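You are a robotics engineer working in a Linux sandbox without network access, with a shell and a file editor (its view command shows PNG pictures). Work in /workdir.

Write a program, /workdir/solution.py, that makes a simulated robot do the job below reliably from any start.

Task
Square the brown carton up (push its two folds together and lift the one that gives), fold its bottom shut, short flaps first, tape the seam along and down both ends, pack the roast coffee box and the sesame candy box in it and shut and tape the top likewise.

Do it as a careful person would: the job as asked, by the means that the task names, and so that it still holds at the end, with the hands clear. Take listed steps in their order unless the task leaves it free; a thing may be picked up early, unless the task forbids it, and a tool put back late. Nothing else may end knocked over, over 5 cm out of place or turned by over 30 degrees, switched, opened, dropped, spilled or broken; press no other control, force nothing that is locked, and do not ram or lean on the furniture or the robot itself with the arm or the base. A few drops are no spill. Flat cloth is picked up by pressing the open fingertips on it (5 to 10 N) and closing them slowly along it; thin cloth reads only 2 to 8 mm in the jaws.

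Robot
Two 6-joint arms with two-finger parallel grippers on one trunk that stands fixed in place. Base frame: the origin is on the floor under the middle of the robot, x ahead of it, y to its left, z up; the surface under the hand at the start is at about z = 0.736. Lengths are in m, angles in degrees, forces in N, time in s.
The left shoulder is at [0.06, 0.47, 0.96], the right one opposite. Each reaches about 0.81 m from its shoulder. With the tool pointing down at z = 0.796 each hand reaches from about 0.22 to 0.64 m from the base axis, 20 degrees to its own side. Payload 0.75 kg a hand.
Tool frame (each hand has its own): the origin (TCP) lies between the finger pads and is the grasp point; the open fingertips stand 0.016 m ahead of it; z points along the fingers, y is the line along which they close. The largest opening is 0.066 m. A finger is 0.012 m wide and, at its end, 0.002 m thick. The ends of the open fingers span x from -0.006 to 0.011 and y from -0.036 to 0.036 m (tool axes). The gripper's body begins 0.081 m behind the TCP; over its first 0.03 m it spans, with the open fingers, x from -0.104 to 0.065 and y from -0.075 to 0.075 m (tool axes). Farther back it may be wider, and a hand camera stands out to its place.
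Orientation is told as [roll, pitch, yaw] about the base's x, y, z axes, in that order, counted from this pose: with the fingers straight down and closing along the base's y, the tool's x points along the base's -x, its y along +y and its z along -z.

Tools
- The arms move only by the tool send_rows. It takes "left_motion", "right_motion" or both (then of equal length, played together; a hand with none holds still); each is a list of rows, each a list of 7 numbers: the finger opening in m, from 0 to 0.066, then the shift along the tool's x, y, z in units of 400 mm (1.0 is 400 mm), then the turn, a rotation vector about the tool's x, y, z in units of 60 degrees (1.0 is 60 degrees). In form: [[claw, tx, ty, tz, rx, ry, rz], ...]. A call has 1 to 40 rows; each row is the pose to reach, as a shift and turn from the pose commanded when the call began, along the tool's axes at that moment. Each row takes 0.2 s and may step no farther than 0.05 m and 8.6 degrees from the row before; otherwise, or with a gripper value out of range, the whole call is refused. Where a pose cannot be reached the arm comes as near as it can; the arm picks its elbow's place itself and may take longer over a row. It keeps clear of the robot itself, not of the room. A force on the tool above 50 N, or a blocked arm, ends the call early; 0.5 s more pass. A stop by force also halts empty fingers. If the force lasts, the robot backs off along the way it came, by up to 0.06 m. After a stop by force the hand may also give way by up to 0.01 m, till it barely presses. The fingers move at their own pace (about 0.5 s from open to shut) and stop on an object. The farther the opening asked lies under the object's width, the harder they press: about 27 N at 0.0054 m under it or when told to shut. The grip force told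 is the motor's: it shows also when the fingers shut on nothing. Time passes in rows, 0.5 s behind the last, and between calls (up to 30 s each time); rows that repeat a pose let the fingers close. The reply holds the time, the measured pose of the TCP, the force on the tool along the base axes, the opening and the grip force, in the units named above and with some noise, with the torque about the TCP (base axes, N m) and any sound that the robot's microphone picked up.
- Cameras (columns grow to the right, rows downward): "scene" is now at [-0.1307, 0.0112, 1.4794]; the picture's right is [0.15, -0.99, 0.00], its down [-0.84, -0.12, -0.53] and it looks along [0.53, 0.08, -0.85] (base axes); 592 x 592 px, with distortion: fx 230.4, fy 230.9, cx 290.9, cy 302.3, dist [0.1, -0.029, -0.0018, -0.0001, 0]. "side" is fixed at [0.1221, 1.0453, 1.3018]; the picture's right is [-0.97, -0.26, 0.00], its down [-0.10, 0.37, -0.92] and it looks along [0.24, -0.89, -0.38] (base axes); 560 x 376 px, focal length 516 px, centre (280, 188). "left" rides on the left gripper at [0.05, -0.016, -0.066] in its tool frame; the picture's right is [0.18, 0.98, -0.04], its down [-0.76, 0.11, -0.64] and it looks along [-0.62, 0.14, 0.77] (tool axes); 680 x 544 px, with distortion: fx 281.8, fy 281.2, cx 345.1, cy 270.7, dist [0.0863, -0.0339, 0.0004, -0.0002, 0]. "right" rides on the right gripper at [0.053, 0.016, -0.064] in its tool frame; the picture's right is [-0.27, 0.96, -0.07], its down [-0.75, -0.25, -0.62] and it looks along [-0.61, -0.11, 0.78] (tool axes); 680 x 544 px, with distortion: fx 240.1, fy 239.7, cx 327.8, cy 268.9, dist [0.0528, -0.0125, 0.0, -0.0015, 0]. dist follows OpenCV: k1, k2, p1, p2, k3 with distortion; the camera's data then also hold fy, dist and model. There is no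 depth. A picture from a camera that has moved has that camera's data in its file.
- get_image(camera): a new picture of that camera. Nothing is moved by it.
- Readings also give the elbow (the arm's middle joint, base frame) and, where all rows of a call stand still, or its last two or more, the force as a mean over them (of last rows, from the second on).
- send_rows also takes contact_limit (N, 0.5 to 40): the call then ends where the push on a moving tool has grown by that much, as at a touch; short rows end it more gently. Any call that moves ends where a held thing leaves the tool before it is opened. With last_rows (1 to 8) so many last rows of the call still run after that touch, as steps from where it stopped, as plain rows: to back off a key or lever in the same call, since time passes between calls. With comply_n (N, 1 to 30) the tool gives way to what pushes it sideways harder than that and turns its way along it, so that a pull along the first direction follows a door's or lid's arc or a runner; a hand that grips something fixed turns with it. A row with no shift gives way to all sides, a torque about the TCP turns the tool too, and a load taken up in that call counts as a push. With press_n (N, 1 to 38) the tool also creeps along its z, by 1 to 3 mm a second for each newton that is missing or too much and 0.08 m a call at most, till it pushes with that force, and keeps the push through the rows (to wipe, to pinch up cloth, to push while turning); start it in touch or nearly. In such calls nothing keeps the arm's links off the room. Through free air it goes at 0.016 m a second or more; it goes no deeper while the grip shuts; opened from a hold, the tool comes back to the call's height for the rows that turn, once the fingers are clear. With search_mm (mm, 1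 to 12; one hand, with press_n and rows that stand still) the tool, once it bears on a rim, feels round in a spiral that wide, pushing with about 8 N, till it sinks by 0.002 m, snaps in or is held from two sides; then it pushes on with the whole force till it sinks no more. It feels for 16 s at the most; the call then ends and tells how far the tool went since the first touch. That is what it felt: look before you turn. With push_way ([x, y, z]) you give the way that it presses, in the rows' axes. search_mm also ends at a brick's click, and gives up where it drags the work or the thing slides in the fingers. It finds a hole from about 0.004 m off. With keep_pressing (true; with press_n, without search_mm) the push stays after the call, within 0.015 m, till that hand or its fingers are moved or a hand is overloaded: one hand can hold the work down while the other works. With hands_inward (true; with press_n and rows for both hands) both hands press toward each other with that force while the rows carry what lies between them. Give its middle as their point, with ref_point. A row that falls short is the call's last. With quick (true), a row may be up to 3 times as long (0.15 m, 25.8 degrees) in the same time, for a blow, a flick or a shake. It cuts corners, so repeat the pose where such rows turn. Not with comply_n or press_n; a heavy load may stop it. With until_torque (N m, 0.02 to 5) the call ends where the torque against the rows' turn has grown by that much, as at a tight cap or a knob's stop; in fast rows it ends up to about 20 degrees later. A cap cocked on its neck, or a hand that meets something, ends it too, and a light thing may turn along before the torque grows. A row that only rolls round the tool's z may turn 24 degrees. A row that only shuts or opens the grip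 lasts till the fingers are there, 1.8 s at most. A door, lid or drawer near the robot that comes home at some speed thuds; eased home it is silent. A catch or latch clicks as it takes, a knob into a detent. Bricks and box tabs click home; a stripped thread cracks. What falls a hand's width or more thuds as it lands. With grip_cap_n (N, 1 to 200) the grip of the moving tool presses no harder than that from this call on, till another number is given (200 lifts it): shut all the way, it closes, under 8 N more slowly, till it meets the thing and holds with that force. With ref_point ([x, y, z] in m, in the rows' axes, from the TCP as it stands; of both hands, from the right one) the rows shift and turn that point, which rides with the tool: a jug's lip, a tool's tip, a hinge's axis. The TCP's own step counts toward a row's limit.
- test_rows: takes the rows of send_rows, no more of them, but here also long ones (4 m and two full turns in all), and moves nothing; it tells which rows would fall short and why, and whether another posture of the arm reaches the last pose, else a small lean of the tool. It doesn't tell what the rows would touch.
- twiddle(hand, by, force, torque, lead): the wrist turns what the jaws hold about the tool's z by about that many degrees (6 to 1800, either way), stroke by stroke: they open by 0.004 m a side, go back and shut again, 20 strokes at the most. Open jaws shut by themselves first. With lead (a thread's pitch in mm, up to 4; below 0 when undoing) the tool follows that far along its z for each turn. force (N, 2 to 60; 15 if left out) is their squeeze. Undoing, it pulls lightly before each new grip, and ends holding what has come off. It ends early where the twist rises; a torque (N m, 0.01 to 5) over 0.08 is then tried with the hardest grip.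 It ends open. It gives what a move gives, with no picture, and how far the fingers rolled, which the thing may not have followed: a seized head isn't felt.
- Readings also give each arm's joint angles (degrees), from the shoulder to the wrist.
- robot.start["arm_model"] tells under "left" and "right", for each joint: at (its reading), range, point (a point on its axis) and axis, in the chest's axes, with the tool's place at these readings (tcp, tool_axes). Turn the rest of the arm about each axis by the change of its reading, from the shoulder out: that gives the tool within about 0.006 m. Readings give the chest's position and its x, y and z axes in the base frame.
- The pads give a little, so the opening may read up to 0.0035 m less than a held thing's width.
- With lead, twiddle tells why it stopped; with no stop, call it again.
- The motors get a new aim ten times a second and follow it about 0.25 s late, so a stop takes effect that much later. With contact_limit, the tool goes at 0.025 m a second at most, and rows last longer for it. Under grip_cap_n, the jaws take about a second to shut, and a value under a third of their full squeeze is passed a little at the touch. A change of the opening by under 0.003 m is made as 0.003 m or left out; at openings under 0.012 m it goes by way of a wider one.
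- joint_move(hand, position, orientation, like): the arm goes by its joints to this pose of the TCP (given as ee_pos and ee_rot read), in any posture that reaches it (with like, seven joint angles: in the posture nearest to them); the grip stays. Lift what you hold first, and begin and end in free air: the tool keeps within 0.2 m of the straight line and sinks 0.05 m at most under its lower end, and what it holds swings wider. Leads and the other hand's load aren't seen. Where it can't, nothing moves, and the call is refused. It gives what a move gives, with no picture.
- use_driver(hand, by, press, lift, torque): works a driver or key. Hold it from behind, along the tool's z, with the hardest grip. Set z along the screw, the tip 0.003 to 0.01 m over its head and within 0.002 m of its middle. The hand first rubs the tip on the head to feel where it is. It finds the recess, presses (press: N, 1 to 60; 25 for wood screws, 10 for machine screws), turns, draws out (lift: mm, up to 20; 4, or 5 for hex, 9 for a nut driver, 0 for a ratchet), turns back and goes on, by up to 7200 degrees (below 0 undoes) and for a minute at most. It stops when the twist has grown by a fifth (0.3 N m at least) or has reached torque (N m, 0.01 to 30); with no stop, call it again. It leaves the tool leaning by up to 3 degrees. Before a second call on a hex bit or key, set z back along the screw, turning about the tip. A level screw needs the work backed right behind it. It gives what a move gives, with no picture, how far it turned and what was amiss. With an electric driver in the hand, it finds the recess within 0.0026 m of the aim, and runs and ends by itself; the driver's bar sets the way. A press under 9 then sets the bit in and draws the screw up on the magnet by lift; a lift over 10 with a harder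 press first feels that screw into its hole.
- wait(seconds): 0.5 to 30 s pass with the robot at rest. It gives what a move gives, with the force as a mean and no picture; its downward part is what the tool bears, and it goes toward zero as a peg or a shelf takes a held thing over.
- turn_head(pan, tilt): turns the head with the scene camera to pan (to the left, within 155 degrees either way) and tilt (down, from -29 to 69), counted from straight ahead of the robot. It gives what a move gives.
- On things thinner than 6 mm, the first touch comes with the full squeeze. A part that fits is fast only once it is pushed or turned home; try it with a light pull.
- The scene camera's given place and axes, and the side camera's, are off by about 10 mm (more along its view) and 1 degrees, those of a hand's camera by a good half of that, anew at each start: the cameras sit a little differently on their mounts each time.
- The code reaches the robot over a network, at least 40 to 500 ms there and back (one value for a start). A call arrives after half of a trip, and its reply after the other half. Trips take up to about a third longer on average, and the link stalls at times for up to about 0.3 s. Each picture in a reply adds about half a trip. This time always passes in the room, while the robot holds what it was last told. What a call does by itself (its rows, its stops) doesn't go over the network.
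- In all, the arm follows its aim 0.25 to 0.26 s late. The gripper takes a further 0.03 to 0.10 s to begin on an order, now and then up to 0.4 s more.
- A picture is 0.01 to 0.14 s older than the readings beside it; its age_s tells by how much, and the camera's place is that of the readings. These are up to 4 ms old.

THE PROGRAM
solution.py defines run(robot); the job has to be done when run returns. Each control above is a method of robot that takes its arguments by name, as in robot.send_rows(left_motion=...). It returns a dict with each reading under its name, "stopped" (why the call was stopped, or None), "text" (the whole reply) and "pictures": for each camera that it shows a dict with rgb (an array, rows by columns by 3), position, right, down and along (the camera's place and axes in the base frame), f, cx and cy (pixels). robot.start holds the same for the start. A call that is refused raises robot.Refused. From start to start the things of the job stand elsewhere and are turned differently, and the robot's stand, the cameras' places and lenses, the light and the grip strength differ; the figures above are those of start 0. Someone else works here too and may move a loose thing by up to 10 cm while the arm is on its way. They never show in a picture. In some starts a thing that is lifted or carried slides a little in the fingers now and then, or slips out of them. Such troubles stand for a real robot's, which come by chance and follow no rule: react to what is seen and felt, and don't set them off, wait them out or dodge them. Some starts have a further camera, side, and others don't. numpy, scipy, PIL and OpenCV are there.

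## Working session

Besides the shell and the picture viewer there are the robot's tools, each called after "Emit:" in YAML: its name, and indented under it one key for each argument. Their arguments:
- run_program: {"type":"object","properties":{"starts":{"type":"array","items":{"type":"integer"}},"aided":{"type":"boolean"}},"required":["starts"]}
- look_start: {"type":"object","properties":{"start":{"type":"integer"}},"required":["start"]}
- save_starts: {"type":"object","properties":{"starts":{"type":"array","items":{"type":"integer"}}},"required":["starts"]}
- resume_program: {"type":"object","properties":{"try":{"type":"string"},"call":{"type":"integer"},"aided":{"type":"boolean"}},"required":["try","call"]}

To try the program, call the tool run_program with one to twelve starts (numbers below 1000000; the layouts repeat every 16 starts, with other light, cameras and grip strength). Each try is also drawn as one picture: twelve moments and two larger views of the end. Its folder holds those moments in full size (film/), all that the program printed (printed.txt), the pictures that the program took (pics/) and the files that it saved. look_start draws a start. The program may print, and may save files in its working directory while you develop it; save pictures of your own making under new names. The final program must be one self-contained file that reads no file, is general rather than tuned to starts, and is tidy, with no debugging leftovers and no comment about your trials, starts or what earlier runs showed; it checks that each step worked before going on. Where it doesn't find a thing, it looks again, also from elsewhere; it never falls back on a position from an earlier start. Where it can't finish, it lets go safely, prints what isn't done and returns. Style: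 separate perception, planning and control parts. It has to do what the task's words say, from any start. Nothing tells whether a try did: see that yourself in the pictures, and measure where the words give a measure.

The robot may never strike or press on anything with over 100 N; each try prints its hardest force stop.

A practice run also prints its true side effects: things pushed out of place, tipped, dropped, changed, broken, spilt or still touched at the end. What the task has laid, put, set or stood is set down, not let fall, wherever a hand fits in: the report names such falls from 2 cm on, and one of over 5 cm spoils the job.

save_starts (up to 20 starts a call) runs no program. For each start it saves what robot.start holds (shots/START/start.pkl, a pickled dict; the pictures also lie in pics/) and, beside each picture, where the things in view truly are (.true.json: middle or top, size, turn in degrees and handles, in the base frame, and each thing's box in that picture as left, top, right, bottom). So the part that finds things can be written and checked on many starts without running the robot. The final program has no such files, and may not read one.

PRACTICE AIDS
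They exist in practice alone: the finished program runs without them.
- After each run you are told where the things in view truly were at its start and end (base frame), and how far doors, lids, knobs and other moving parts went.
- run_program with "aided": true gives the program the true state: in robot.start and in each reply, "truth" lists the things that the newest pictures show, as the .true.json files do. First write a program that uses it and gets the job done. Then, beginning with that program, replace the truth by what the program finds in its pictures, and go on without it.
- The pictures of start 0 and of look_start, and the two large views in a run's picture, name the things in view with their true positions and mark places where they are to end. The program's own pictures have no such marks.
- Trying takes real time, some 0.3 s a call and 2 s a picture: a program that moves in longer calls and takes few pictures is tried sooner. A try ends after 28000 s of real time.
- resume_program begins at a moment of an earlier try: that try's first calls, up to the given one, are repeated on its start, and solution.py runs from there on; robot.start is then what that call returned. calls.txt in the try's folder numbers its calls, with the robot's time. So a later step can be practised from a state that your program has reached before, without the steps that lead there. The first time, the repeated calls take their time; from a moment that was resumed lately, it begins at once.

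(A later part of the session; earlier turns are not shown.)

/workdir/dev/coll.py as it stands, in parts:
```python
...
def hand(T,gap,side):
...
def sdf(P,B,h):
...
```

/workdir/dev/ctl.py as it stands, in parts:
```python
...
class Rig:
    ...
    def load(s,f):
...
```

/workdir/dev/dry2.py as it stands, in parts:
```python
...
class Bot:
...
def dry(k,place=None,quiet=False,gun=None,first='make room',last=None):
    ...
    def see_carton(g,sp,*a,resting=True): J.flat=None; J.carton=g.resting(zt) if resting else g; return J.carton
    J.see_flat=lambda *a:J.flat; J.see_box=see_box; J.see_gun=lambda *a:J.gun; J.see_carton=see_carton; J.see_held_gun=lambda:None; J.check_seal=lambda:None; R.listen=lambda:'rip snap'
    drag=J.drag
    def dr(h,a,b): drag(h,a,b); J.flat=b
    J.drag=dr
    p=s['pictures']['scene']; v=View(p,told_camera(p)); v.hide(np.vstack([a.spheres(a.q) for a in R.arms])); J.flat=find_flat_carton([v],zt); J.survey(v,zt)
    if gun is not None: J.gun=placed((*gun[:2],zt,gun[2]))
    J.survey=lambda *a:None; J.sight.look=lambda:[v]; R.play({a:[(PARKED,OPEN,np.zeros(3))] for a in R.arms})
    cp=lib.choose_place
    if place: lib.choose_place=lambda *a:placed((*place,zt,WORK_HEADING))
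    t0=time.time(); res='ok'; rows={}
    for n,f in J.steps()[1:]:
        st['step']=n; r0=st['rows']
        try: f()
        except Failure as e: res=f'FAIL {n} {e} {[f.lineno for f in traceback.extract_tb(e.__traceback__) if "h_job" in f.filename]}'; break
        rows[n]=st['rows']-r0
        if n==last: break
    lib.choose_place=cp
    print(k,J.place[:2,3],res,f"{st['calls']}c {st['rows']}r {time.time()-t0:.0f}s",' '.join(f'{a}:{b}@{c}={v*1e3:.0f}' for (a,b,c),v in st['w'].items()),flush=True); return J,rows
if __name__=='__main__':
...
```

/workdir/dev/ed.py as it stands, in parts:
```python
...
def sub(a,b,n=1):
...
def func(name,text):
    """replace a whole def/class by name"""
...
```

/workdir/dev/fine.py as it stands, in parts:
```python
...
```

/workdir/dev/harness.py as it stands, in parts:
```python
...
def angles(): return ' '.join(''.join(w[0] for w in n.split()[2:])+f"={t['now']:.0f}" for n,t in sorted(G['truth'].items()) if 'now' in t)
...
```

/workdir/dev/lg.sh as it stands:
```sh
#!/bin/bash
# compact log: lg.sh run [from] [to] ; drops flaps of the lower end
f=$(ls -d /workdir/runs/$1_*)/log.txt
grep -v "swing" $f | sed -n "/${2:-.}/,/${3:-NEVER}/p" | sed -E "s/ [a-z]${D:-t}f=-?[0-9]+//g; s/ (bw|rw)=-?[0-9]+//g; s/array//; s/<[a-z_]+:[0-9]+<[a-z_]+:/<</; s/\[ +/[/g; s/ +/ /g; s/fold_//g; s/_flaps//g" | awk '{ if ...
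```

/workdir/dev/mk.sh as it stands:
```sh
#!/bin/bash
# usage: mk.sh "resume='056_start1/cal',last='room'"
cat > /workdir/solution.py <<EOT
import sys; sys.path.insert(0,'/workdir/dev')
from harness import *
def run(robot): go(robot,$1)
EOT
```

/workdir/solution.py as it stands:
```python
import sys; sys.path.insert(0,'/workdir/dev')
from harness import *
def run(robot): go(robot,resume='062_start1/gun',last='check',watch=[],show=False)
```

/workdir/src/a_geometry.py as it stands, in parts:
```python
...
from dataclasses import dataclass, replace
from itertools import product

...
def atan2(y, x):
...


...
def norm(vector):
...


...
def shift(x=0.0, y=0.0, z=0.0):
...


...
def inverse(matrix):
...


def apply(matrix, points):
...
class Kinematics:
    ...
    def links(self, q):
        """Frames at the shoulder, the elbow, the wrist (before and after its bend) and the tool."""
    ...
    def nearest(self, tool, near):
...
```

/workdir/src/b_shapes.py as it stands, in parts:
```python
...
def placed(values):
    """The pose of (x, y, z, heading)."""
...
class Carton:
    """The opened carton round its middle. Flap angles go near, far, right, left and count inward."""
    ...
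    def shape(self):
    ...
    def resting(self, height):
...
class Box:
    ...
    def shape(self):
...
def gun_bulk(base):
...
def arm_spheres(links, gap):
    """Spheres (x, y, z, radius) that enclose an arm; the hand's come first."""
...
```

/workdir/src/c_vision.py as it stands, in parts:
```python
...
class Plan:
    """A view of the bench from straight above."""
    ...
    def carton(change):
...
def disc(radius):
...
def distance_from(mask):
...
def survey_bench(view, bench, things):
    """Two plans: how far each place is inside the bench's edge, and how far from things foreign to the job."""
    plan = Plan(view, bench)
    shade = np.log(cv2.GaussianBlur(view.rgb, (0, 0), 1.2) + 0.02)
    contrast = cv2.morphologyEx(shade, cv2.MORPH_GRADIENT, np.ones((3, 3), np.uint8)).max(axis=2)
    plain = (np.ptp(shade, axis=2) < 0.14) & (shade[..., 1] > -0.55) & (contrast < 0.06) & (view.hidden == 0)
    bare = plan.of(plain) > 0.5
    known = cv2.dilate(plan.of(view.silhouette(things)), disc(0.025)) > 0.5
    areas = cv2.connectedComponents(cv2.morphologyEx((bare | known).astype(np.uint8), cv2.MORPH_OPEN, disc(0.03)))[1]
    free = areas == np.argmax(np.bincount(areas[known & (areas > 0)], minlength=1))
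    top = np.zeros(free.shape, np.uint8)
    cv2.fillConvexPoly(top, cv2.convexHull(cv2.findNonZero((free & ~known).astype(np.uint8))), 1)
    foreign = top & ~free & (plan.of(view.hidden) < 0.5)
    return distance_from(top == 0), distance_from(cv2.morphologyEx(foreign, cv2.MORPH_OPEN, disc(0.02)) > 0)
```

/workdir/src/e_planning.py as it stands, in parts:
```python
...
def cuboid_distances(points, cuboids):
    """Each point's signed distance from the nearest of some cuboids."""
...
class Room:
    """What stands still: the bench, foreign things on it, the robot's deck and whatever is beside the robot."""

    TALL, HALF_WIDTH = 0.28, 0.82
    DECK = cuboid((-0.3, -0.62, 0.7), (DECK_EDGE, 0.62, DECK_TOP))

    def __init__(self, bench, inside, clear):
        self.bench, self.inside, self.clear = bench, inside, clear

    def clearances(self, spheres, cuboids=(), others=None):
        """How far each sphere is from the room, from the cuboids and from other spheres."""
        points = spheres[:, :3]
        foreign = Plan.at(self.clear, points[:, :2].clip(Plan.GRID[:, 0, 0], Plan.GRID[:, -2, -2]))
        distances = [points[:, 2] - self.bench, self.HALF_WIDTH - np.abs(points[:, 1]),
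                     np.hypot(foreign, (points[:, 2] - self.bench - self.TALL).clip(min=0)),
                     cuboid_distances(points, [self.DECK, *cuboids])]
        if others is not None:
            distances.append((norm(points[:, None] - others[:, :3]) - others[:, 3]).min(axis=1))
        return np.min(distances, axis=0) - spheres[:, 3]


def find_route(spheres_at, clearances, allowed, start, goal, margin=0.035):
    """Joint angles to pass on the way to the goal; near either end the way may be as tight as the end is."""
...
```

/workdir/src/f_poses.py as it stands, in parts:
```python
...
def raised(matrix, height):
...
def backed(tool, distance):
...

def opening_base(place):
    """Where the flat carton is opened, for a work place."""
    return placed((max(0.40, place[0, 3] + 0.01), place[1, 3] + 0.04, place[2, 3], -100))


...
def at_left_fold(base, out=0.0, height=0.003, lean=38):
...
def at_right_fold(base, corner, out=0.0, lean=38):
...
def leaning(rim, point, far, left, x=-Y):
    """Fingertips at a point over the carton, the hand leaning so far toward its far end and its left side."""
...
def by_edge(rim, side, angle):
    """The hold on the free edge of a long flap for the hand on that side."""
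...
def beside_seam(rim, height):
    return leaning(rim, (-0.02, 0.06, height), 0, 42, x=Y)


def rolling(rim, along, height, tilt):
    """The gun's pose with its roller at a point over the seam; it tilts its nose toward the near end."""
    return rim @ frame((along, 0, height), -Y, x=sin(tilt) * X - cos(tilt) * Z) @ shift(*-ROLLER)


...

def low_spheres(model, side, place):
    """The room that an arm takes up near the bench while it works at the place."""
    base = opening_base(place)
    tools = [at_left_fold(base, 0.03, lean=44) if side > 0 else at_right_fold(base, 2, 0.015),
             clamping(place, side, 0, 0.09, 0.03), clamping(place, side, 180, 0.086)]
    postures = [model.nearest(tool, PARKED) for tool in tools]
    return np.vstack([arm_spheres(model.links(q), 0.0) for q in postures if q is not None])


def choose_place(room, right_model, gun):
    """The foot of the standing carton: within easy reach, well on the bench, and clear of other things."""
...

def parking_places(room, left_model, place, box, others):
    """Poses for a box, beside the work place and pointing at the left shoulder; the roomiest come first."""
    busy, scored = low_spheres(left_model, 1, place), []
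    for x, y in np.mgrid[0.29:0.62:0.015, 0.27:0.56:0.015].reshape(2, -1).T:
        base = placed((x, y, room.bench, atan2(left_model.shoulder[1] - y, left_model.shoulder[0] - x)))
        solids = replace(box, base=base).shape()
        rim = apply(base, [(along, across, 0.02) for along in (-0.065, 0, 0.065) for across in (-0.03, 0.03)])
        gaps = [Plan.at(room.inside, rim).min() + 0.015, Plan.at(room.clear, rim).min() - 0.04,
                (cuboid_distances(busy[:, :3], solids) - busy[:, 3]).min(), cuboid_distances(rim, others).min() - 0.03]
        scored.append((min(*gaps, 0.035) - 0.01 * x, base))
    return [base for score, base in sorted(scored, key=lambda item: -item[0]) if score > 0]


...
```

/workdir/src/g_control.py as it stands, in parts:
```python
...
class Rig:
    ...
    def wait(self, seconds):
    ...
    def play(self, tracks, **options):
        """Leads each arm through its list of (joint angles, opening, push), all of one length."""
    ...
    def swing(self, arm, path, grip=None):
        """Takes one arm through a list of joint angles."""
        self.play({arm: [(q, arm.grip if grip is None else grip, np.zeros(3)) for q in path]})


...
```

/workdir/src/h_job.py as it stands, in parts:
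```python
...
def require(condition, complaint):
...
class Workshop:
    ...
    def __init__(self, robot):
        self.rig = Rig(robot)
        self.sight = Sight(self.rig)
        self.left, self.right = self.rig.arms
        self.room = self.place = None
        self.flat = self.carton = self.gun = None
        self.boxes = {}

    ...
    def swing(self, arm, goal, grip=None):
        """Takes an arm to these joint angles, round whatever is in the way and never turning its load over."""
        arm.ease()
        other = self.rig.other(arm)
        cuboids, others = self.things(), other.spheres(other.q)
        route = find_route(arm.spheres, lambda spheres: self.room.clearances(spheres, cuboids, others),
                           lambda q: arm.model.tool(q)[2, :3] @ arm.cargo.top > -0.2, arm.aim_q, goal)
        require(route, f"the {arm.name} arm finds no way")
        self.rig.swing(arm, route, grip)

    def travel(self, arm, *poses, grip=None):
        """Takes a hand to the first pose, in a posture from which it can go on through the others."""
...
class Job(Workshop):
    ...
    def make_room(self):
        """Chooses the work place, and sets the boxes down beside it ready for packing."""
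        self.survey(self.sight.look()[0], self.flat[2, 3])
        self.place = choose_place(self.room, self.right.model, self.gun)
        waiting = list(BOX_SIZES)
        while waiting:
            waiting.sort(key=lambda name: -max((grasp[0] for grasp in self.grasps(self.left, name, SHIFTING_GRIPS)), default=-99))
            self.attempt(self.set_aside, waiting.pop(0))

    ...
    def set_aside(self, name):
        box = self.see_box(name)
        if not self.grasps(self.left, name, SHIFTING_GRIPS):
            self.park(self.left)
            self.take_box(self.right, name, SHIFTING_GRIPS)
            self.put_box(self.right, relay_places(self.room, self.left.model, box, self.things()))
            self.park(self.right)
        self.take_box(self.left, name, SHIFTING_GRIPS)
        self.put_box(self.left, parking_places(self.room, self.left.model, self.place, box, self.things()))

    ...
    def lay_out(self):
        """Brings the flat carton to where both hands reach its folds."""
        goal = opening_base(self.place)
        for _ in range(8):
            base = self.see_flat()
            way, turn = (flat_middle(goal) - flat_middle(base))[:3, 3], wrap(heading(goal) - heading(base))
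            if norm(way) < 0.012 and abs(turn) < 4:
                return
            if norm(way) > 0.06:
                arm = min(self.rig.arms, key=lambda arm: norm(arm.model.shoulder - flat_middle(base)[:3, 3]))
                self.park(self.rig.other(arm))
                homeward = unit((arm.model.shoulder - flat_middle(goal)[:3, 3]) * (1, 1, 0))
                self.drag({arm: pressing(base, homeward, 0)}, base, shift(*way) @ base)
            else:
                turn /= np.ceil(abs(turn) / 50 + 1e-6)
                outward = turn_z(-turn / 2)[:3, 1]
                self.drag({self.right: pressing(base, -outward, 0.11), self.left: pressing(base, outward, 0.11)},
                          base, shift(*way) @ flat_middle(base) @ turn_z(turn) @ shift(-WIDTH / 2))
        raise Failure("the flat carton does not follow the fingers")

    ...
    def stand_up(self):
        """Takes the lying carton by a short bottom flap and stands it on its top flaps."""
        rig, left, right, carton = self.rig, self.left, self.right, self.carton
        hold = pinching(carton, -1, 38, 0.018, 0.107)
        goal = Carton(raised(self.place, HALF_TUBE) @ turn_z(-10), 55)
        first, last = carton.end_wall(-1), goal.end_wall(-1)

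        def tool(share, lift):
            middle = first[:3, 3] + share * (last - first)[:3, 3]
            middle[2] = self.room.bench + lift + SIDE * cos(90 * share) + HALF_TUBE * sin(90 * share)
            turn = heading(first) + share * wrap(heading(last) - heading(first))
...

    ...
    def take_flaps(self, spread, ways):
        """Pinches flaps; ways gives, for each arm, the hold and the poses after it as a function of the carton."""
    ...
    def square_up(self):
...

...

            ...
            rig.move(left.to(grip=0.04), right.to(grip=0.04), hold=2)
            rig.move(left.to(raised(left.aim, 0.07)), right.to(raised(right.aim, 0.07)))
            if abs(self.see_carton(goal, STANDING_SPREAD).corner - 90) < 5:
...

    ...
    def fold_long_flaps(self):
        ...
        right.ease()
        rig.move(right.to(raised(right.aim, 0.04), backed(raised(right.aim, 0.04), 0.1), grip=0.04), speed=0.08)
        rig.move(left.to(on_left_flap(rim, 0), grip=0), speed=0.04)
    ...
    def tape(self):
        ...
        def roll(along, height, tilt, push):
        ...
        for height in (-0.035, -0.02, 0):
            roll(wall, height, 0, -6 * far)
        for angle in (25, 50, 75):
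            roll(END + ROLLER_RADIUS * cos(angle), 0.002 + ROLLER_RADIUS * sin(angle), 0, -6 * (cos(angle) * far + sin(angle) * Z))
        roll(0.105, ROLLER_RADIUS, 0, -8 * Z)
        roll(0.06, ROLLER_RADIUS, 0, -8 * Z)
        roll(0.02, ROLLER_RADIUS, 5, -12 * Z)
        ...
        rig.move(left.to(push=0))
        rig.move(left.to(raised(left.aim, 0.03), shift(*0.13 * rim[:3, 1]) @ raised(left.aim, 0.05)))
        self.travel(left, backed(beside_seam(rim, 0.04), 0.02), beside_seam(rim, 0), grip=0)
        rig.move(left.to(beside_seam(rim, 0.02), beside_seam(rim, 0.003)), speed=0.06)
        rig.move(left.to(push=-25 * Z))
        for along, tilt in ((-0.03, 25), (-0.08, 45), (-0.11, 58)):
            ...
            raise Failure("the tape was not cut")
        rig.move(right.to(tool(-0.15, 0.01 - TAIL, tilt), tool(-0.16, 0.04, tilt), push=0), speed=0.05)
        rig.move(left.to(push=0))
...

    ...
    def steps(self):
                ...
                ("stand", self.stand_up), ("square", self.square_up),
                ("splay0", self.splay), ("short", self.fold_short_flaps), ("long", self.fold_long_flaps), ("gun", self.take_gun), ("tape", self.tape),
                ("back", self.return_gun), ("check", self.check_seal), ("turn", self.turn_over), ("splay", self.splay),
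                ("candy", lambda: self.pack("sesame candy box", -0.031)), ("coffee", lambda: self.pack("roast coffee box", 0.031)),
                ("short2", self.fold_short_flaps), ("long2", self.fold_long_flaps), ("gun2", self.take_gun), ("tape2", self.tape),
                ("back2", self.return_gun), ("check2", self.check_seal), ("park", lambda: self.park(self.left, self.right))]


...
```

View /tmp/m.png

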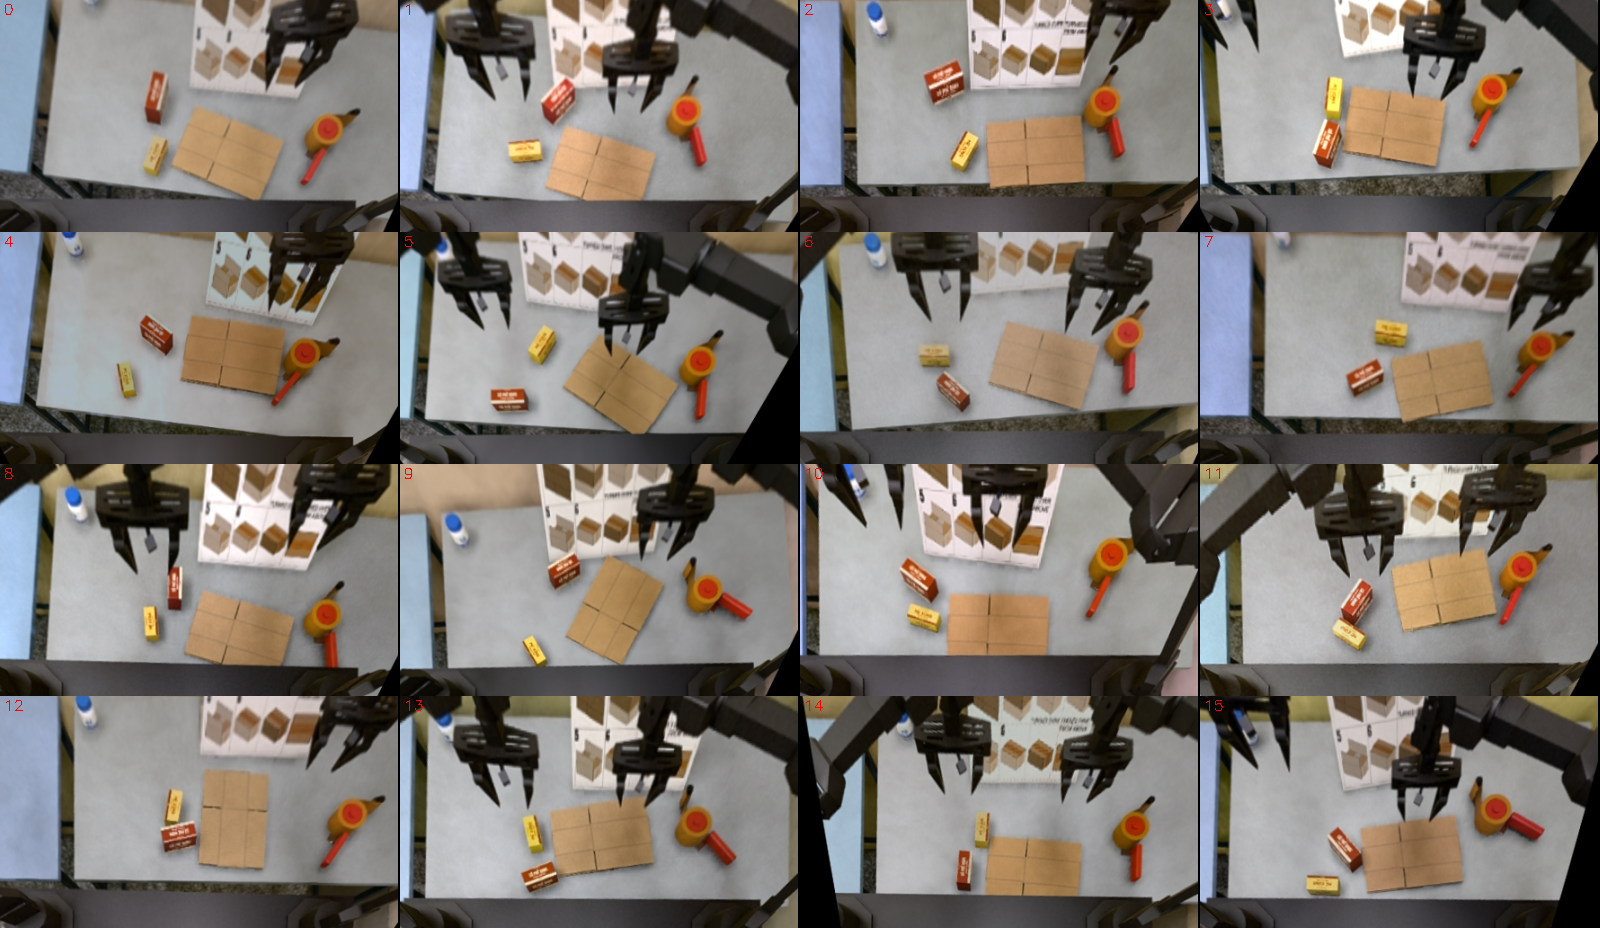

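```bash
cd /workdir/dev; python3 - <<'EOF'
from ed import *
func('find_route','''
class Router:
    """Finds ways between two sets of joint angles; near either end a way may be as tight as that end is."""

    LEVERS = np.array([1, 1, 1, 0.5, 0.5, 0.35])
    LOW, HIGH = np.array([(-60, -60, 15, -172, -100, -172), (110, 65, 165, 172, 120, 172)])
    MARGIN = 0.035

    def __init__(self, spheres_at, clearances, allowed, start, goal):
        self.spheres_at, self.clearances, self.allowed = spheres_at, clearances, allowed
        self.start, self.goal = start, goal
        self.ends = [(spheres[:, :3], clearances(spheres)) for spheres in map(spheres_at, (start, goal))]

    def free(self, q):
        spheres = self.spheres_at(q)
        needed = np.min([gaps + 0.15 * norm(spheres[:, :3] - points) for points, gaps in self.ends], axis=0)
        return self.allowed(q) and np.all(self.clearances(spheres) > np.minimum(needed - 0.004, self.MARGIN))

    def line(self, a, b):
        return np.linspace(a, b, int(np.abs((b - a) * self.LEVERS).max() / 2.5) + 2)[1:]

    def grow(self, tree, target):
        """Adds a branch that goes from the nearest one as far as it can toward the target."""
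        branch = tree[np.argmin(norm((np.array([branch[-1] for branch in tree]) - target) * self.LEVERS))]
        reached = list(takewhile(self.free, self.line(branch[-1], target)))
        if reached:
            branch = branch + reached[-1:]
            tree.append(branch)
        return branch

    def shortened(self, route):
        points = route[:1] + [q for a, b in zip(route, route[1:]) for q in np.linspace(a, b, 4)[1:]]
        short, here = [], 0
        while here < len(points) - 1:
            here = next((there for there in range(len(points) - 1, here + 1, -1)
                         if all(map(self.free, self.line(points[here], points[there])))), here + 1)
            short.append(points[here])
        return short

    def route(self):
        """The joint angles to pass, the goal's last; None if there is no way."""
        if all(map(self.free, self.line(self.start, self.goal))):
            return [self.goal]
        random, trees = np.random.default_rng(0), ([[self.start]], [[self.goal]])
        for count, scale in enumerate(np.linspace(0.5, 1.5, 2500)):
            between = self.start + random.beta(0.5, 0.5) * (self.goal - self.start)
            target = between + scale * random.normal((0, -18, -8, 0, 0, 0), (15, 12, 15, 20, 20, 20))
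            way = -1 if count % 2 else 1
            one, other = trees[::way]
            branch = self.grow(one, target.clip(self.LOW, self.HIGH))
            outward, homeward = (branch, self.grow(other, branch[-1]))[::way]
            if np.allclose(outward[-1], homeward[-1]):
                return self.shortened(outward + homeward[-2::-1])
        return None
''')
sub("from itertools import product","from itertools import product, takewhile")
sub('''        route = find_route(arm.spheres, lambda spheres: self.room.clearances(spheres, cuboids, others),
                           lambda q: arm.model.tool(q)[2, :3] @ arm.cargo.top > -0.2, arm.aim_q, goal)
''','''        route = Router(arm.spheres, lambda spheres: self.room.clearances(spheres, cuboids, others),
                       lambda q: arm.model.tool(q)[2, :3] @ arm.cargo.top > -0.3, arm.aim_q, goal).route()
''')
sub('''        self.play({arm: [(q, arm.grip if grip is None else grip, np.zeros(3)) for q in path]})''',
'''        self.play({arm: [(q, arm.grip if grip is None else grip, np.zeros(3)) for q in np.repeat(path, 2, axis=0)]})''')
sub('''"""Takes one arm through a list of joint angles."""''','''"""Takes one arm through a list of joint angles, with a pause at each so that it cuts no corner."""''')
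sub('''np.hypot(foreign, (points[:, 2] - self.bench - self.TALL).clip(min=0)),''','''np.maximum(foreign + 0.5 * (height - self.STEEP).clip(min=0), height - self.TALL),''')
sub('''        points = spheres[:, :3]
        foreign =''','''        points, height = spheres[:, :3], spheres[:, 2] - self.bench
        foreign =''')
sub("distances = [points[:, 2] - self.bench, ","distances = [height, ")
sub("TALL, HALF_WIDTH = 0.28, 0.82","STEEP, TALL, HALF_WIDTH = 0.1, 0.28, 0.82")
sub('''    foreign = top & ~free & (plan.of(view.hidden) < 0.5)
    return distance_from(top == 0), distance_from(cv2.morphologyEx(foreign, cv2.MORPH_OPEN, disc(0.02)) > 0)''',
'''    foreign = cv2.morphologyEx(top & ~free & (plan.of(view.hidden) < 0.5), cv2.MORPH_OPEN, disc(0.02)) > 0
    return distance_from(top == 0), distance_from(foreign) - distance_from(~foreign)''')
EOF
python3 - <<'EOF'
from lib import *
J,g,done=pickle.load(open('../runs/062_start1/gun.pkl','rb'))
right=J.right; rim=J.carton.rim; wall=END+ROLLER_RADIUS
def tool(a,h,t=0): return rolling(rim,a,h,t)@J.gun_grip
P=[shift(*-0.13 * rim[:3, 1]) @ tool(0.14, 0.02), tool(0.14, -TAIL), tool(0, 0), tool(-wall, -TAIL, 58)]
J.rig.swing=lambda a,r,g:[print(q.round(),apply(a.model.tool(q),a.cargo.nose).round(2)) for q in r]
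t=time.time(); J.travel(right,*P); print(time.time()-t)
EOF
```

```text
[-16.   5. 132. 149.  15.  24.] [ 0.69 -0.61  0.95]
[ 23.  10.  67.  26.  66. -46.] [ 0.5  -0.18  0.98]
[ 24.  13.  70.  26.  66. -42.] [ 0.47 -0.17  0.94]
0.12046504020690918
```

```bash
cd /workdir/dev; python3 - <<'EOF'
from ed import *
sub("STEEP, TALL, HALF_WIDTH = 0.1, 0.28, 0.82","STEEP, TALL, DEPTH, HALF_WIDTH = 0.1, 0.28, 0.77, 0.82")
sub("distances = [height, ","distances = [height, self.DEPTH - points[:, 0], ")
EOF
cd ..; dev/mk.sh "resume='062_start1/gun',last='check',watch=[],show=False"
```

```text
(no output)
```

Emit:
resume_program:
  try: "062_start1"
  call: 371
  aided: true

```text
start 1: the program ran to its end; ended at 451 s after 10 calls; force stops 0; side effects: gift carton back bottom is still touched; gift carton front bottom is still touched; parcel gun is still touched; picture: runs/064_start1/film.png
truly, at the start (base frame, m): brown carton middle [0.355, -0.009, 0.745], turned -109.0 degrees; roast coffee box middle [0.574, 0.076, 0.774], turned 138.0 degrees; brown carton inside top [0.313, 0.005, 0.821], turned -109.0 degrees; sesame candy box middle [0.395, 0.201, 0.764], turned 95.0 degrees; brown carton back wall middle [0.307, -0.152, 0.754], turned to 178.0 degrees (shut 90.0, open 0.0); brown carton back top flap middle [0.392, -0.18, 0.754], turned to 0.0 degrees (shut 90.0, open 0.0); brown carton back bottom flap middle [0.223, -0.123, 0.754], turned to 0.0 degrees (shut 90.0, open 0.0); brown carton front top flap middle [0.439, -0.038, 0.745], turned to 0.0 degrees (shut 90.0, open 0.0); brown carton left wall middle [0.366, 0.024, 0.751], turned to 2.0 degrees (shut 90.0, open 0.0); brown carton front bottom flap middle [0.271, 0.019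, 0.745], turned to 0.0 degrees (shut 90.0, open 0.0); brown carton left top flap middle [0.447, -0.003, 0.751], turned to 0.0 degrees (shut 90.0, open 0.0); brown carton left bottom flap middle [0.286, 0.051, 0.751], turned to 0.0 degrees (shut 90.0, open 0.0); red tape gun middle [0.488, -0.407, 0.772], turned 14.0 degrees
truly, at the end (base frame, m): brown carton middle [0.362, -0.065, 0.869], turned -27.0 degrees; roast coffee box middle [0.35, 0.374, 0.774], turned 162.0 degrees; brown carton inside top [0.396, 0.004, 0.914], turned -27.0 degrees; sesame candy box middle [0.529, 0.463, 0.764], turned 180.0 degrees; brown carton left bottom flap middle [0.332, 0.035, 0.916], turned to 90.0 degrees (shut 90.0, open 0.0); red tape gun middle [0.555, -0.067, 1.035], turned -58.0 degrees; brown carton front bottom flap middle [0.379, -0.03, 0.92], turned to 90.3 degrees (shut 90.0, open 0.0); brown carton back bottom flap middle [0.418, 0.037, 0.92], turned to 90.3 degrees (shut 90.0, open 0.0); brown carton left wall middle [0.299, 0.054, 0.869], turned to 88.3 degrees (shut 90.0, open 0.0); brown carton back wall middle [0.435, 0.071, 0.869], turned to 91.7 degrees (shut 90.0, open 0.0); brown carton right bottom flap middle [0.465, -0.029, 0.916], turned to 90.0 degrees (shut 90.0, open 0.0); brown carton left top flap middle [0.299, 0.054, 0.784], turned to -0.0 degrees (shut 90.0, open 0.0); brown carton back top flap middle [0.435, 0.071, 0.781], turned to -0.0 degrees (shut 90.0, open 0.0); brown carton front top flap middle [0.362, -0.064, 0.781], turned to 0.9 degrees (shut 90.0, open 0.0); brown carton right wall middle [0.498, -0.047, 0.869], turned to 88.3 degrees (shut 90.0, open 0.0); carton leaflet middle [0.757, -0.111, 0.876], turned -88.0 degrees
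truly, parts that move: brown carton back wall turns from 90 (shut) to 0 (open) degrees: 178 at the start, 91.7 to 178 on the way, 91.7 at the end; brown carton back top flap turns from 90 (shut) to 0 (open) degrees: 0 at the start, 0 to 0.2 on the way, -0 at the end; brown carton back bottom flap turns from 90 (shut) to 0 (open) degrees: 0 at the start, 0 to 90.3 on the way, 90.3 at the end; brown carton front top flap turns from 90 (shut) to 0 (open) degrees: 0 at the start, 0 to 0.9 on the way, 0.9 at the end; brown carton left wall turns from 90 (shut) to 0 (open) degrees: 2 at the start, 2 to 88.3 on the way, 88.3 at the end; brown carton front bottom flap turns from 90 (shut) to 0 (open) degrees: 0 at the start, 0 to 90.3 on the way, 90.3 at the end; brown carton left top flap turns from 90 (shut) to 0 (open) degrees: 0 at the start, 0 to 0 on the way, -0 at the end; brown carton left bottom flap turns from 90 (shut) to 0 (open) degrees: 0 at the start, 0 to 90 on the way, 90 at the end
resumed dq [np.float64(0.0), np.float64(0.0)]
FAIL tape Failure('the right hand cannot reach [ 0.55 -0.06  1.1 ]') 381 [482, 472]
```

```bash
cd /workdir; dev/lg.sh 064 | tail -70
```

```text
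resumed dq [np.float64(0.0), np.float64(0.0)]
== tape
375 see_held_gun [tape:475] in hand [1 0 0] [0.6 -9.2 0.6] err [-2 2 2] handle [-2 1 2] sup [0.55] 0.3s
 376 445s [tape:476] r [530 -136 1082] lag[0 -1 1] F[-7 -6 -8] g21.9
 377 447s [tape:476] r [560 -63 1054] lag[0 -1 3] F[-12 -8 -9] g21.9
 378 448s [roll:472<tape:477] r [546 -58 1057] lag[2 0 1] F[14 9 0] g21.9
 heard 379 rip
 379 449s [roll:472<tape:478] r [540 -51 1057] lag[8 -7 1] F[14 6 0] g22.2
 380 450s [roll:472<tape:482] r [540 -47 1064] lag[8 -11 5] F[-9 -10 -10] g22.2
 381 451s [roll:472<tape:482] r [540 -47 1078] lag[8 -11 6] F[-9 -11 -10] g22.2
FAIL tape Failure('the right hand cannot reach [0.55 -0.06 1.1 ]') 381 [482, 472]
```

```bash
cd /workdir/dev; cat > reachmap.py <<'EOF'
from dry2 import *
from fine import hand,sdf
REC=[]; mv=Rig.move
def move(R,*ms,**k):
    f=[f for f in traceback.extract_stack() if 'h_job' in f.filename and f.name not in('<lambda>','attempt','seal')]
    if not any(x.name in('take_box','make_room','take_gun','return_gun','lay_out') for x in f):
        for m in ms:
            for T in m.poses: REC.append((f[0].name[:10]+':'+m.arm.name[0],m.arm,T,m.grip))
    mv(R,*ms,**k)
Rig.move=move
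J,_=dry(1); keys=list(dict.fromkeys(r[0] for r in REC)); P0=J.place
H={i:np.vstack(list(hand(T,g,a.name).values()))[::5] for i,(k,a,T,g) in enumerate(REC)}
def ev(x,y,h):
    D=placed((x,y,P0[2,3],h))@inverse(P0); S=shift(x-P0[0,3],y-P0[1,3]); R={};K={}
    for i,(k,a,T,g) in enumerate(REC):
        M=S if k[:4] in('open','stan') else D; T=M@T
        R[k]=max(R.get(k,0),norm(T[:3,3]-T[:3,2]*a.model.hand-a.model.shoulder))
        K[k]=min(K.get(k,1),sdf(apply(M,H[i]),shift(-.82,0,.8165),np.array([1,1,.0165])).min())
    return R,K
print(' '*18,' '.join(f'{k[:4] if k[:4]!="fold" else k[5:9]}{k[-1]}' for k in keys))
for c in eval(sys.argv[1]):
    R,K=ev(*c); print(f'{str(c):20}',' '.join(f'{(0.602-R[k])*1e3:5.0f}' for k in keys),'deck',{k:int(v*1e3) for k,v in K.items() if v<.015})
EOF
python3 reachmap.py "[(.375,0,-25),(.375,-.02,-25),(.375,-.04,-25),(.39,-.03,-25),(.41,-.03,-25),(.41,-.05,-25),(.43,-.04,-25),(.39,-.02,-32),(.41,-.02,-35),(.43,-.02,-35),(.39,-.02,-18)]"
```

```text
1 [0.375 0.   ] ok 346c 2264r 7s coffee:reachl@558=0
                   openl openr stanl stanr squal squar splal splar shorr shorl longl longr taper tapel turnl turnr packl
(0.375, 0, -25)        171   194    57   194    67    15    98    22    24   166   151    26    11    96   101   298     7 deck {'fold_long_:l': 9}
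(0.375, -0.02, -25)    161   207    44   207    52    27    84    34    36   152   132    38    21    87    93   313    -8 deck {'fold_long_:l': 9}
(0.375, -0.04, -25)    152   219    30   219    36    38    69    46    48   137   112    49    30    78    84   327   -23 deck {'fold_long_:l': 9}
(0.39, -0.03, -25)     144   201    28   201    38    23    69    30    31   140   120    33    15    70    75   309   -23 deck {}
(0.41, -0.03, -25)     126   185    15   185    29     9    59    16    16   132   114    19     1    54    58   294   -34 deck {}
(0.41, -0.05, -25)     116   196     1   196    14    19    44    27    27   118    97    30     9    45    49   306   -49 deck {}
(0.43, -0.04, -25)     104   174    -5   174    12    -0    41     7     6   117    98    10   -10    33    36   284   -53 deck {}
(0.39, -0.02, -32)     148   195    34   195    41    31    74    38    42   151   143    42    -8    44    43   311   -19 deck {}
(0.41, -0.02, -35)     131   180    21   180    22    23    61    30    34   142   140    34   -24    15    10   299   -32 deck {}
(0.43, -0.02, -35)     113   164     7   164     8     9    49    17    19   132   131    20   -24    -2    -8   286   -43 deck {}
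(0.39, -0.02, -18)     148   195    34   195    40     2    77    10     9   138    98    13   -10   105   114   287   -13 deck {}
```

```bash
cd /workdir/dev; cat >> reachmap.py <<'EOF'
for kk in sys.argv[2:]:
    print(kk,[int(1e3*(.602-norm(T[:3,3]-T[:3,2]*a.model.hand-a.model.shoulder))) for k,a,T,g in REC if k[:len(kk)-1]==kk[:-1] and k[-1]==kk[-1]][:46])
EOF
python3 reachmap.py "[(.385,-.06,-25),(.385,-.08,-25),(.385,-.08,-22),(.385,-.08,-28),(.385,-.11,-28),(.425,-.08,-25),(.425,-.11,-28),(.425,-.11,-25),(.425,-.14,-28)]" standl squarel squarer splayr fold_shortr fold_longr taper packl
```

```text
1 [0.375 0.   ] ok 346c 2264r 7s coffee:reachl@558=0
                   openl openr stanl stanr squal squar splal splar shorr shorl longl longr taper tapel turnl turnr packl
(0.385, -0.06, -25)    133   222    10   222    17    42    49    50    52   120    91    53    32    60    65   332   -44 deck {'fold_long_:l': 14}
(0.385, -0.08, -25)    122   232    -4   232     1    53    34    61    62   104    71    63    40    49    55   343   -59 deck {'fold_long_:l': 14}
(0.385, -0.08, -22)    122   232    -4   232    -1    46    34    54    55    99    58    57    31    61    70   336   -58 deck {'fold_long_:l': 13}
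(0.385, -0.08, -28)    122   232    -4   232     3    59    34    67    69   108    85    69    48    36    40   350   -61 deck {}
(0.385, -0.11, -28)    104   246   -26   246   -21    73    11    81    84    82    55    84    59    20    24   367   -85 deck {}
(0.425, -0.08, -25)     88   198   -29   198   -16    23    15    31    31    88    65    34     9    18    22   310   -81 deck {}
(0.425, -0.11, -28)     72   211   -50   211   -37    43    -8    51    52    67    44    54    28   -11    -8   332  -105 deck {}
(0.425, -0.11, -25)     72   211   -50   211   -39    37    -8    45    44    63    36    47    20     2     7   324  -104 deck {}
(0.425, -0.14, -28)     54   221   -72   221   -61    55   -31    63    64    41    18    66    37   -27   -25   344  -129 deck {}
standl [335, 320, 320, 294, 208, 114, 62, 57, 84, 92, 92, 68]
squarel [72, 92, 92, 100, 83, 77, 83, 100, 98, 99, 99, 66]
squarer [64, 63, 63, 107, 145, 156, 145, 107, 41, 43, 43, 15]
splayr [22, 44, 44, 143, 239, 293, 307, 282, 228, 228, 234, 51, 68, 68, 169, 257, 295, 294, 289, 248, 248, 269]
fold_shortr [51, 51, 51, 51, 51, 51, 37, 29, 24, 24, 32, 38, 40, 51, 64, 64, 64, 64, 64, 79, 73, 73, 73, 73, 73, 61, 54, 47, 45, 51, 55, 56, 67, 77, 77, 77, 77, 77]
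fold_longr [53, 25, 337, 310, 292, 258, 184, 155, 154, 164, 164, 164, 183, 71, 55, 345, 322, 303, 273, 206, 176, 173, 180, 180, 180, 218]
taper [74, 31, 37, 37, 32, 25, 15, 12, 11, 11, 17, 33, 50, 70, 61, 43, 37, 40, 44, 48, 51, 63, 48, 13, 109, 60, 66, 66, 62, 57, 49, 47, 46, 47, 53, 70, 89, 107, 89, 63, 56, 57, 60, 61, 63, 83]
packl [17, 36, 45, 73, 77, 77, 77, 77, 75, 47, 13, 11, 32, 43, 17, 22, 22, 22, 22, 19, 44, 7]
```

```bash
cd /workdir/dev; python3 - <<'EOF'
from ed import *
func('opening_base','')
func('low_spheres','''
def low_spheres(model, side, base):
    """The room that an arm takes up near the bench while it opens a flat carton."""
    q = model.nearest(at_left_fold(base, 0.03, lean=44) if side > 0 else at_right_fold(base, 2, 0.015), PARKED)
    return arm_spheres(model.links(q), 0.0)
''')
func('choose_place','''
class Places:
    """Where the carton is worked on: within easy reach of both hands, well on the bench and clear of the gun."""

    def __init__(self, room, right_model, gun):
        def grazing(base):
            spheres = low_spheres(right_model, -1, base)
            return max(0, (spheres[:, 3] + 0.015 - cuboid_distances(spheres[:, :3], gun_bulk(gun))).max())

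        x = next((x for x in (0.385, 0.395, 0.405) if Plan.at(room.inside, (x, -0.04))[0] > 0.085), 0.41)
        self.opening = min((placed((max(0.40, x + 0.005), y, room.bench, -100)) for y in (0.04, 0.055, 0.07, 0.085)), key=grazing)
        self.squaring, self.sealing, self.packing = (placed((x, y, room.bench, WORK_HEADING)) for y in (-0.02, -0.06, 0.06))
''')
func('parking_places','''
def parking_places(room, left_model, places, box, others):
    """Poses for a box, beside the work places and pointing at the left shoulder; the roomiest come first."""
    busy, scored = low_spheres(left_model, 1, places.opening), []
    carton = Carton(raised(places.packing, HALF_SHUT), lower=90).shape()
    for x, y in np.mgrid[0.29:0.62:0.015, 0.27:0.56:0.015].reshape(2, -1).T:
        base = placed((x, y, room.bench, atan2(left_model.shoulder[1] - y, left_model.shoulder[0] - x)))
        solids = replace(box, base=base).shape()
        rim = apply(base, [(along, across, 0.02) for along in (-0.065, 0, 0.065) for across in (-0.03, 0.03)])
        gaps = [Plan.at(room.inside, rim).min() + 0.015, Plan.at(room.clear, rim).min() - 0.04,
                (cuboid_distances(busy[:, :3], solids) - busy[:, 3]).min(),
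                cuboid_distances(rim, others).min() - 0.03, cuboid_distances(rim, carton).min() - 0.06]
        scored.append((min(*gaps, 0.035) - 0.01 * x, base))
    return [base for score, base in sorted(scored, key=lambda item: -item[0]) if score > 0]
''')
sub("self.place = choose_place(self.room, self.right.model, self.gun)","self.places = Places(self.room, self.right.model, self.gun)")
sub("self.room = self.place = None","self.room = self.places = None")
sub("self.left.model, self.place, box","self.left.model, self.places, box")
sub("goal = opening_base(self.place)","goal = self.places.opening")
sub("raised(self.place, HALF_TUBE","raised(self.places.squaring, HALF_TUBE",2)
sub("left.to(raised(left.aim, 0.07)), right.to(raised(right.aim, 0.07))","left.to(backed(left.aim, 0.07)), right.to(backed(right.aim, 0.075))")
func('splay','''
    def splay(self, place):
        """Brings the carton to a place by its long flaps, and bends them outward so that a hand gets in."""
        rig, left, right = self.rig, self.left, self.right
        goal = Carton(place, upper=(*self.carton.upper[:2], -47, -12), lower=self.carton.lower).resting(self.room.bench)

        def way(side, angle):
            return lambda carton: [by_edge(carton.rim, side, carton.upper[2 + (side > 0)]), by_edge(goal.rim, side, angle)]

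        def bend(*angles):
            rig.move(left.to(*(by_edge(goal.rim, 1, angle / 3) for angle in angles)),
                     right.to(*(by_edge(goal.rim, -1, angle) for angle in angles)), speed=0.08)

        self.take_flaps(OPEN_SPREAD, {left: way(1, -15), right: way(-1, -47)})
        if self.carton.upper[2] > -42:
            bend(-45, -65, -84)
            rig.wait(10)
            bend(-65)
        bend(-47)
        rig.move(left.to(grip=0.03), right.to(grip=0.03), hold=2)
        rig.move(left.to(backed(left.aim, 0.07)), right.to(backed(right.aim, 0.08)))
        require(self.see_carton(goal, OPEN_SPREAD).upper[2] < -33, "the long flap does not stay aside")
''')
sub('("splay0", self.splay)','("splay0", lambda: self.splay(self.places.sealing))')
sub('("splay", self.splay)','("splay", lambda: self.splay(self.places.packing))')
sub('("short2", ','("splay2", lambda: self.splay(self.places.sealing)), ("short2", ')
sub("return leaning(rim, (-0.02, 0.06, height), 0, 42, x=Y)","return leaning(rim, (-0.02, 0.06, height), -30, 38, x=-X)")
sub("it tilts its nose toward the near end","its handle tilts toward the near end")
sub('''        rig.move(left.to(raised(left.aim, 0.03), shift(*0.13 * rim[:3, 1]) @ raised(left.aim, 0.05)))
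        self.travel(left, backed(beside_seam(rim, 0.04), 0.02), beside_seam(rim, 0), grip=0)
        rig.move(left.to(beside_seam(rim, 0.02), beside_seam(rim, 0.003)), speed=0.06)
''','''        rig.move(left.to(raised(left.aim, 0.03)))
        rig.move(left.to(shift(*0.07 * rim[:3, 1]) @ left.aim, beside_seam(rim, 0.025), grip=0))
        rig.move(left.to(beside_seam(rim, 0.005)), speed=0.06)
''')
sub('''            roll(wall, height, 0, -6 * far)
''','''            roll(wall, height, 6 * (height == 0), -6 * far)
''')
sub("sin(angle), 0, -6 * (cos","sin(angle), 6, -6 * (cos")
sub("roll(0.105, ROLLER_RADIUS, 0, -8 * Z)","roll(0.105, ROLLER_RADIUS, 6, -8 * Z)")
sub("roll(0.06, ROLLER_RADIUS, 0, -8 * Z)","roll(0.06, ROLLER_RADIUS, 5, -8 * Z)")
sub("tool(-0.16, 0.04, tilt), push=0","shift(*-0.04 * rim[:3, 1]) @ tool(-0.16, 0.04, tilt), push=0")
sub("backed(raised(right.aim, 0.04), 0.1), grip=0.04","shift(*-0.04 * rim[:3, 1]) @ backed(raised(right.aim, 0.04), 0.08), grip=0.04")
EOF
sed -i 's/    cp=lib.choose_place//; /lib.choose_place/d; s/J.place\[:2,3\]/J.places.sealing[0,3],J.places.opening[1,3]/' dry2.py
(python3 dry2.py 0 1 2 3 4 5 6 7 > /tmp/a.txt &  python3 dry2.py 8 9 10 11 12 13 14 15 >/tmp/b.txt; wait); cat /tmp/a.txt /tmp/b.txt | grep -v "^{"
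```

```text
0 0.385 0.04 ok 353c 2089r 6s gun:deckr@438=-7 back:deckr@465=-37 turn:deckr@538=-9 gun2:deckr@438=-7 back2:deckr@465=-37 park:deckr@102=-14
1 0.385 0.04 ok 355c 2179r 6s 
2 0.385 0.04 ok 355c 2194r 7s 
3 0.41 0.04 FAIL turn the left hand cannot reach [0.46 0.04 0.83] [542] 185c 1072r 4s 
4 0.385 0.085 ok 359c 2171r 5s 
5 0.385 0.04 ok 353c 2124r 6s gun:deckr@438=-16 back:deckr@465=-42 turn:deckr@538=-26 gun2:deckr@438=-16 back2:deckr@465=-42 park:deckr@102=-26
6 0.385 0.04 ok 355c 2224r 7s 
7 0.385 0.04 ok 367c 2212r 5s 
8 0.385 0.04 ok 355c 2235r 8s gun:deckr@438=-69 gun:deckr@439=-55 gun:deckr@443=-55 tape:deckr@478=-26 back:deckr@460=-59 back:deckr@461=-58 back:deckr@463=-59 back:deckr@464=-59 back:deckr@465=-81 turn:deckr@538=-37 gun2:deckr@438=-69 gun2:deckr@439=-55 gun2:deckr@443=-55 tape2:deckr@478=-25 back2:deckr@460=-59 back2:deckr@461=-58 back2:deckr@463=-59 back2:deckr@464=-59 back2:deckr@465=-81 park:deckr@102=-41
9 0.385 0.04 ok 361c 2180r 7s 
10 0.385 0.04 ok 345c 2082r 7s 
11 0.385 0.04 ok 353c 2140r 6s 
12 0.385 0.04 ok 361c 2139r 6s room:deckl@147=-1
13 0.385 0.04 ok 355c 2137r 6s 
14 0.385 0.04 ok 347c 2165r 6s stand:deckl@290=-4 gun:deckr@438=-28 back:deckr@465=-51 turn:deckr@538=-35 gun2:deckr@438=-28 back2:deckr@465=-51 park:deckr@102=-33
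15 0.385 0.04 ok 354c 2129r 7s room:deckl@147=-3
```

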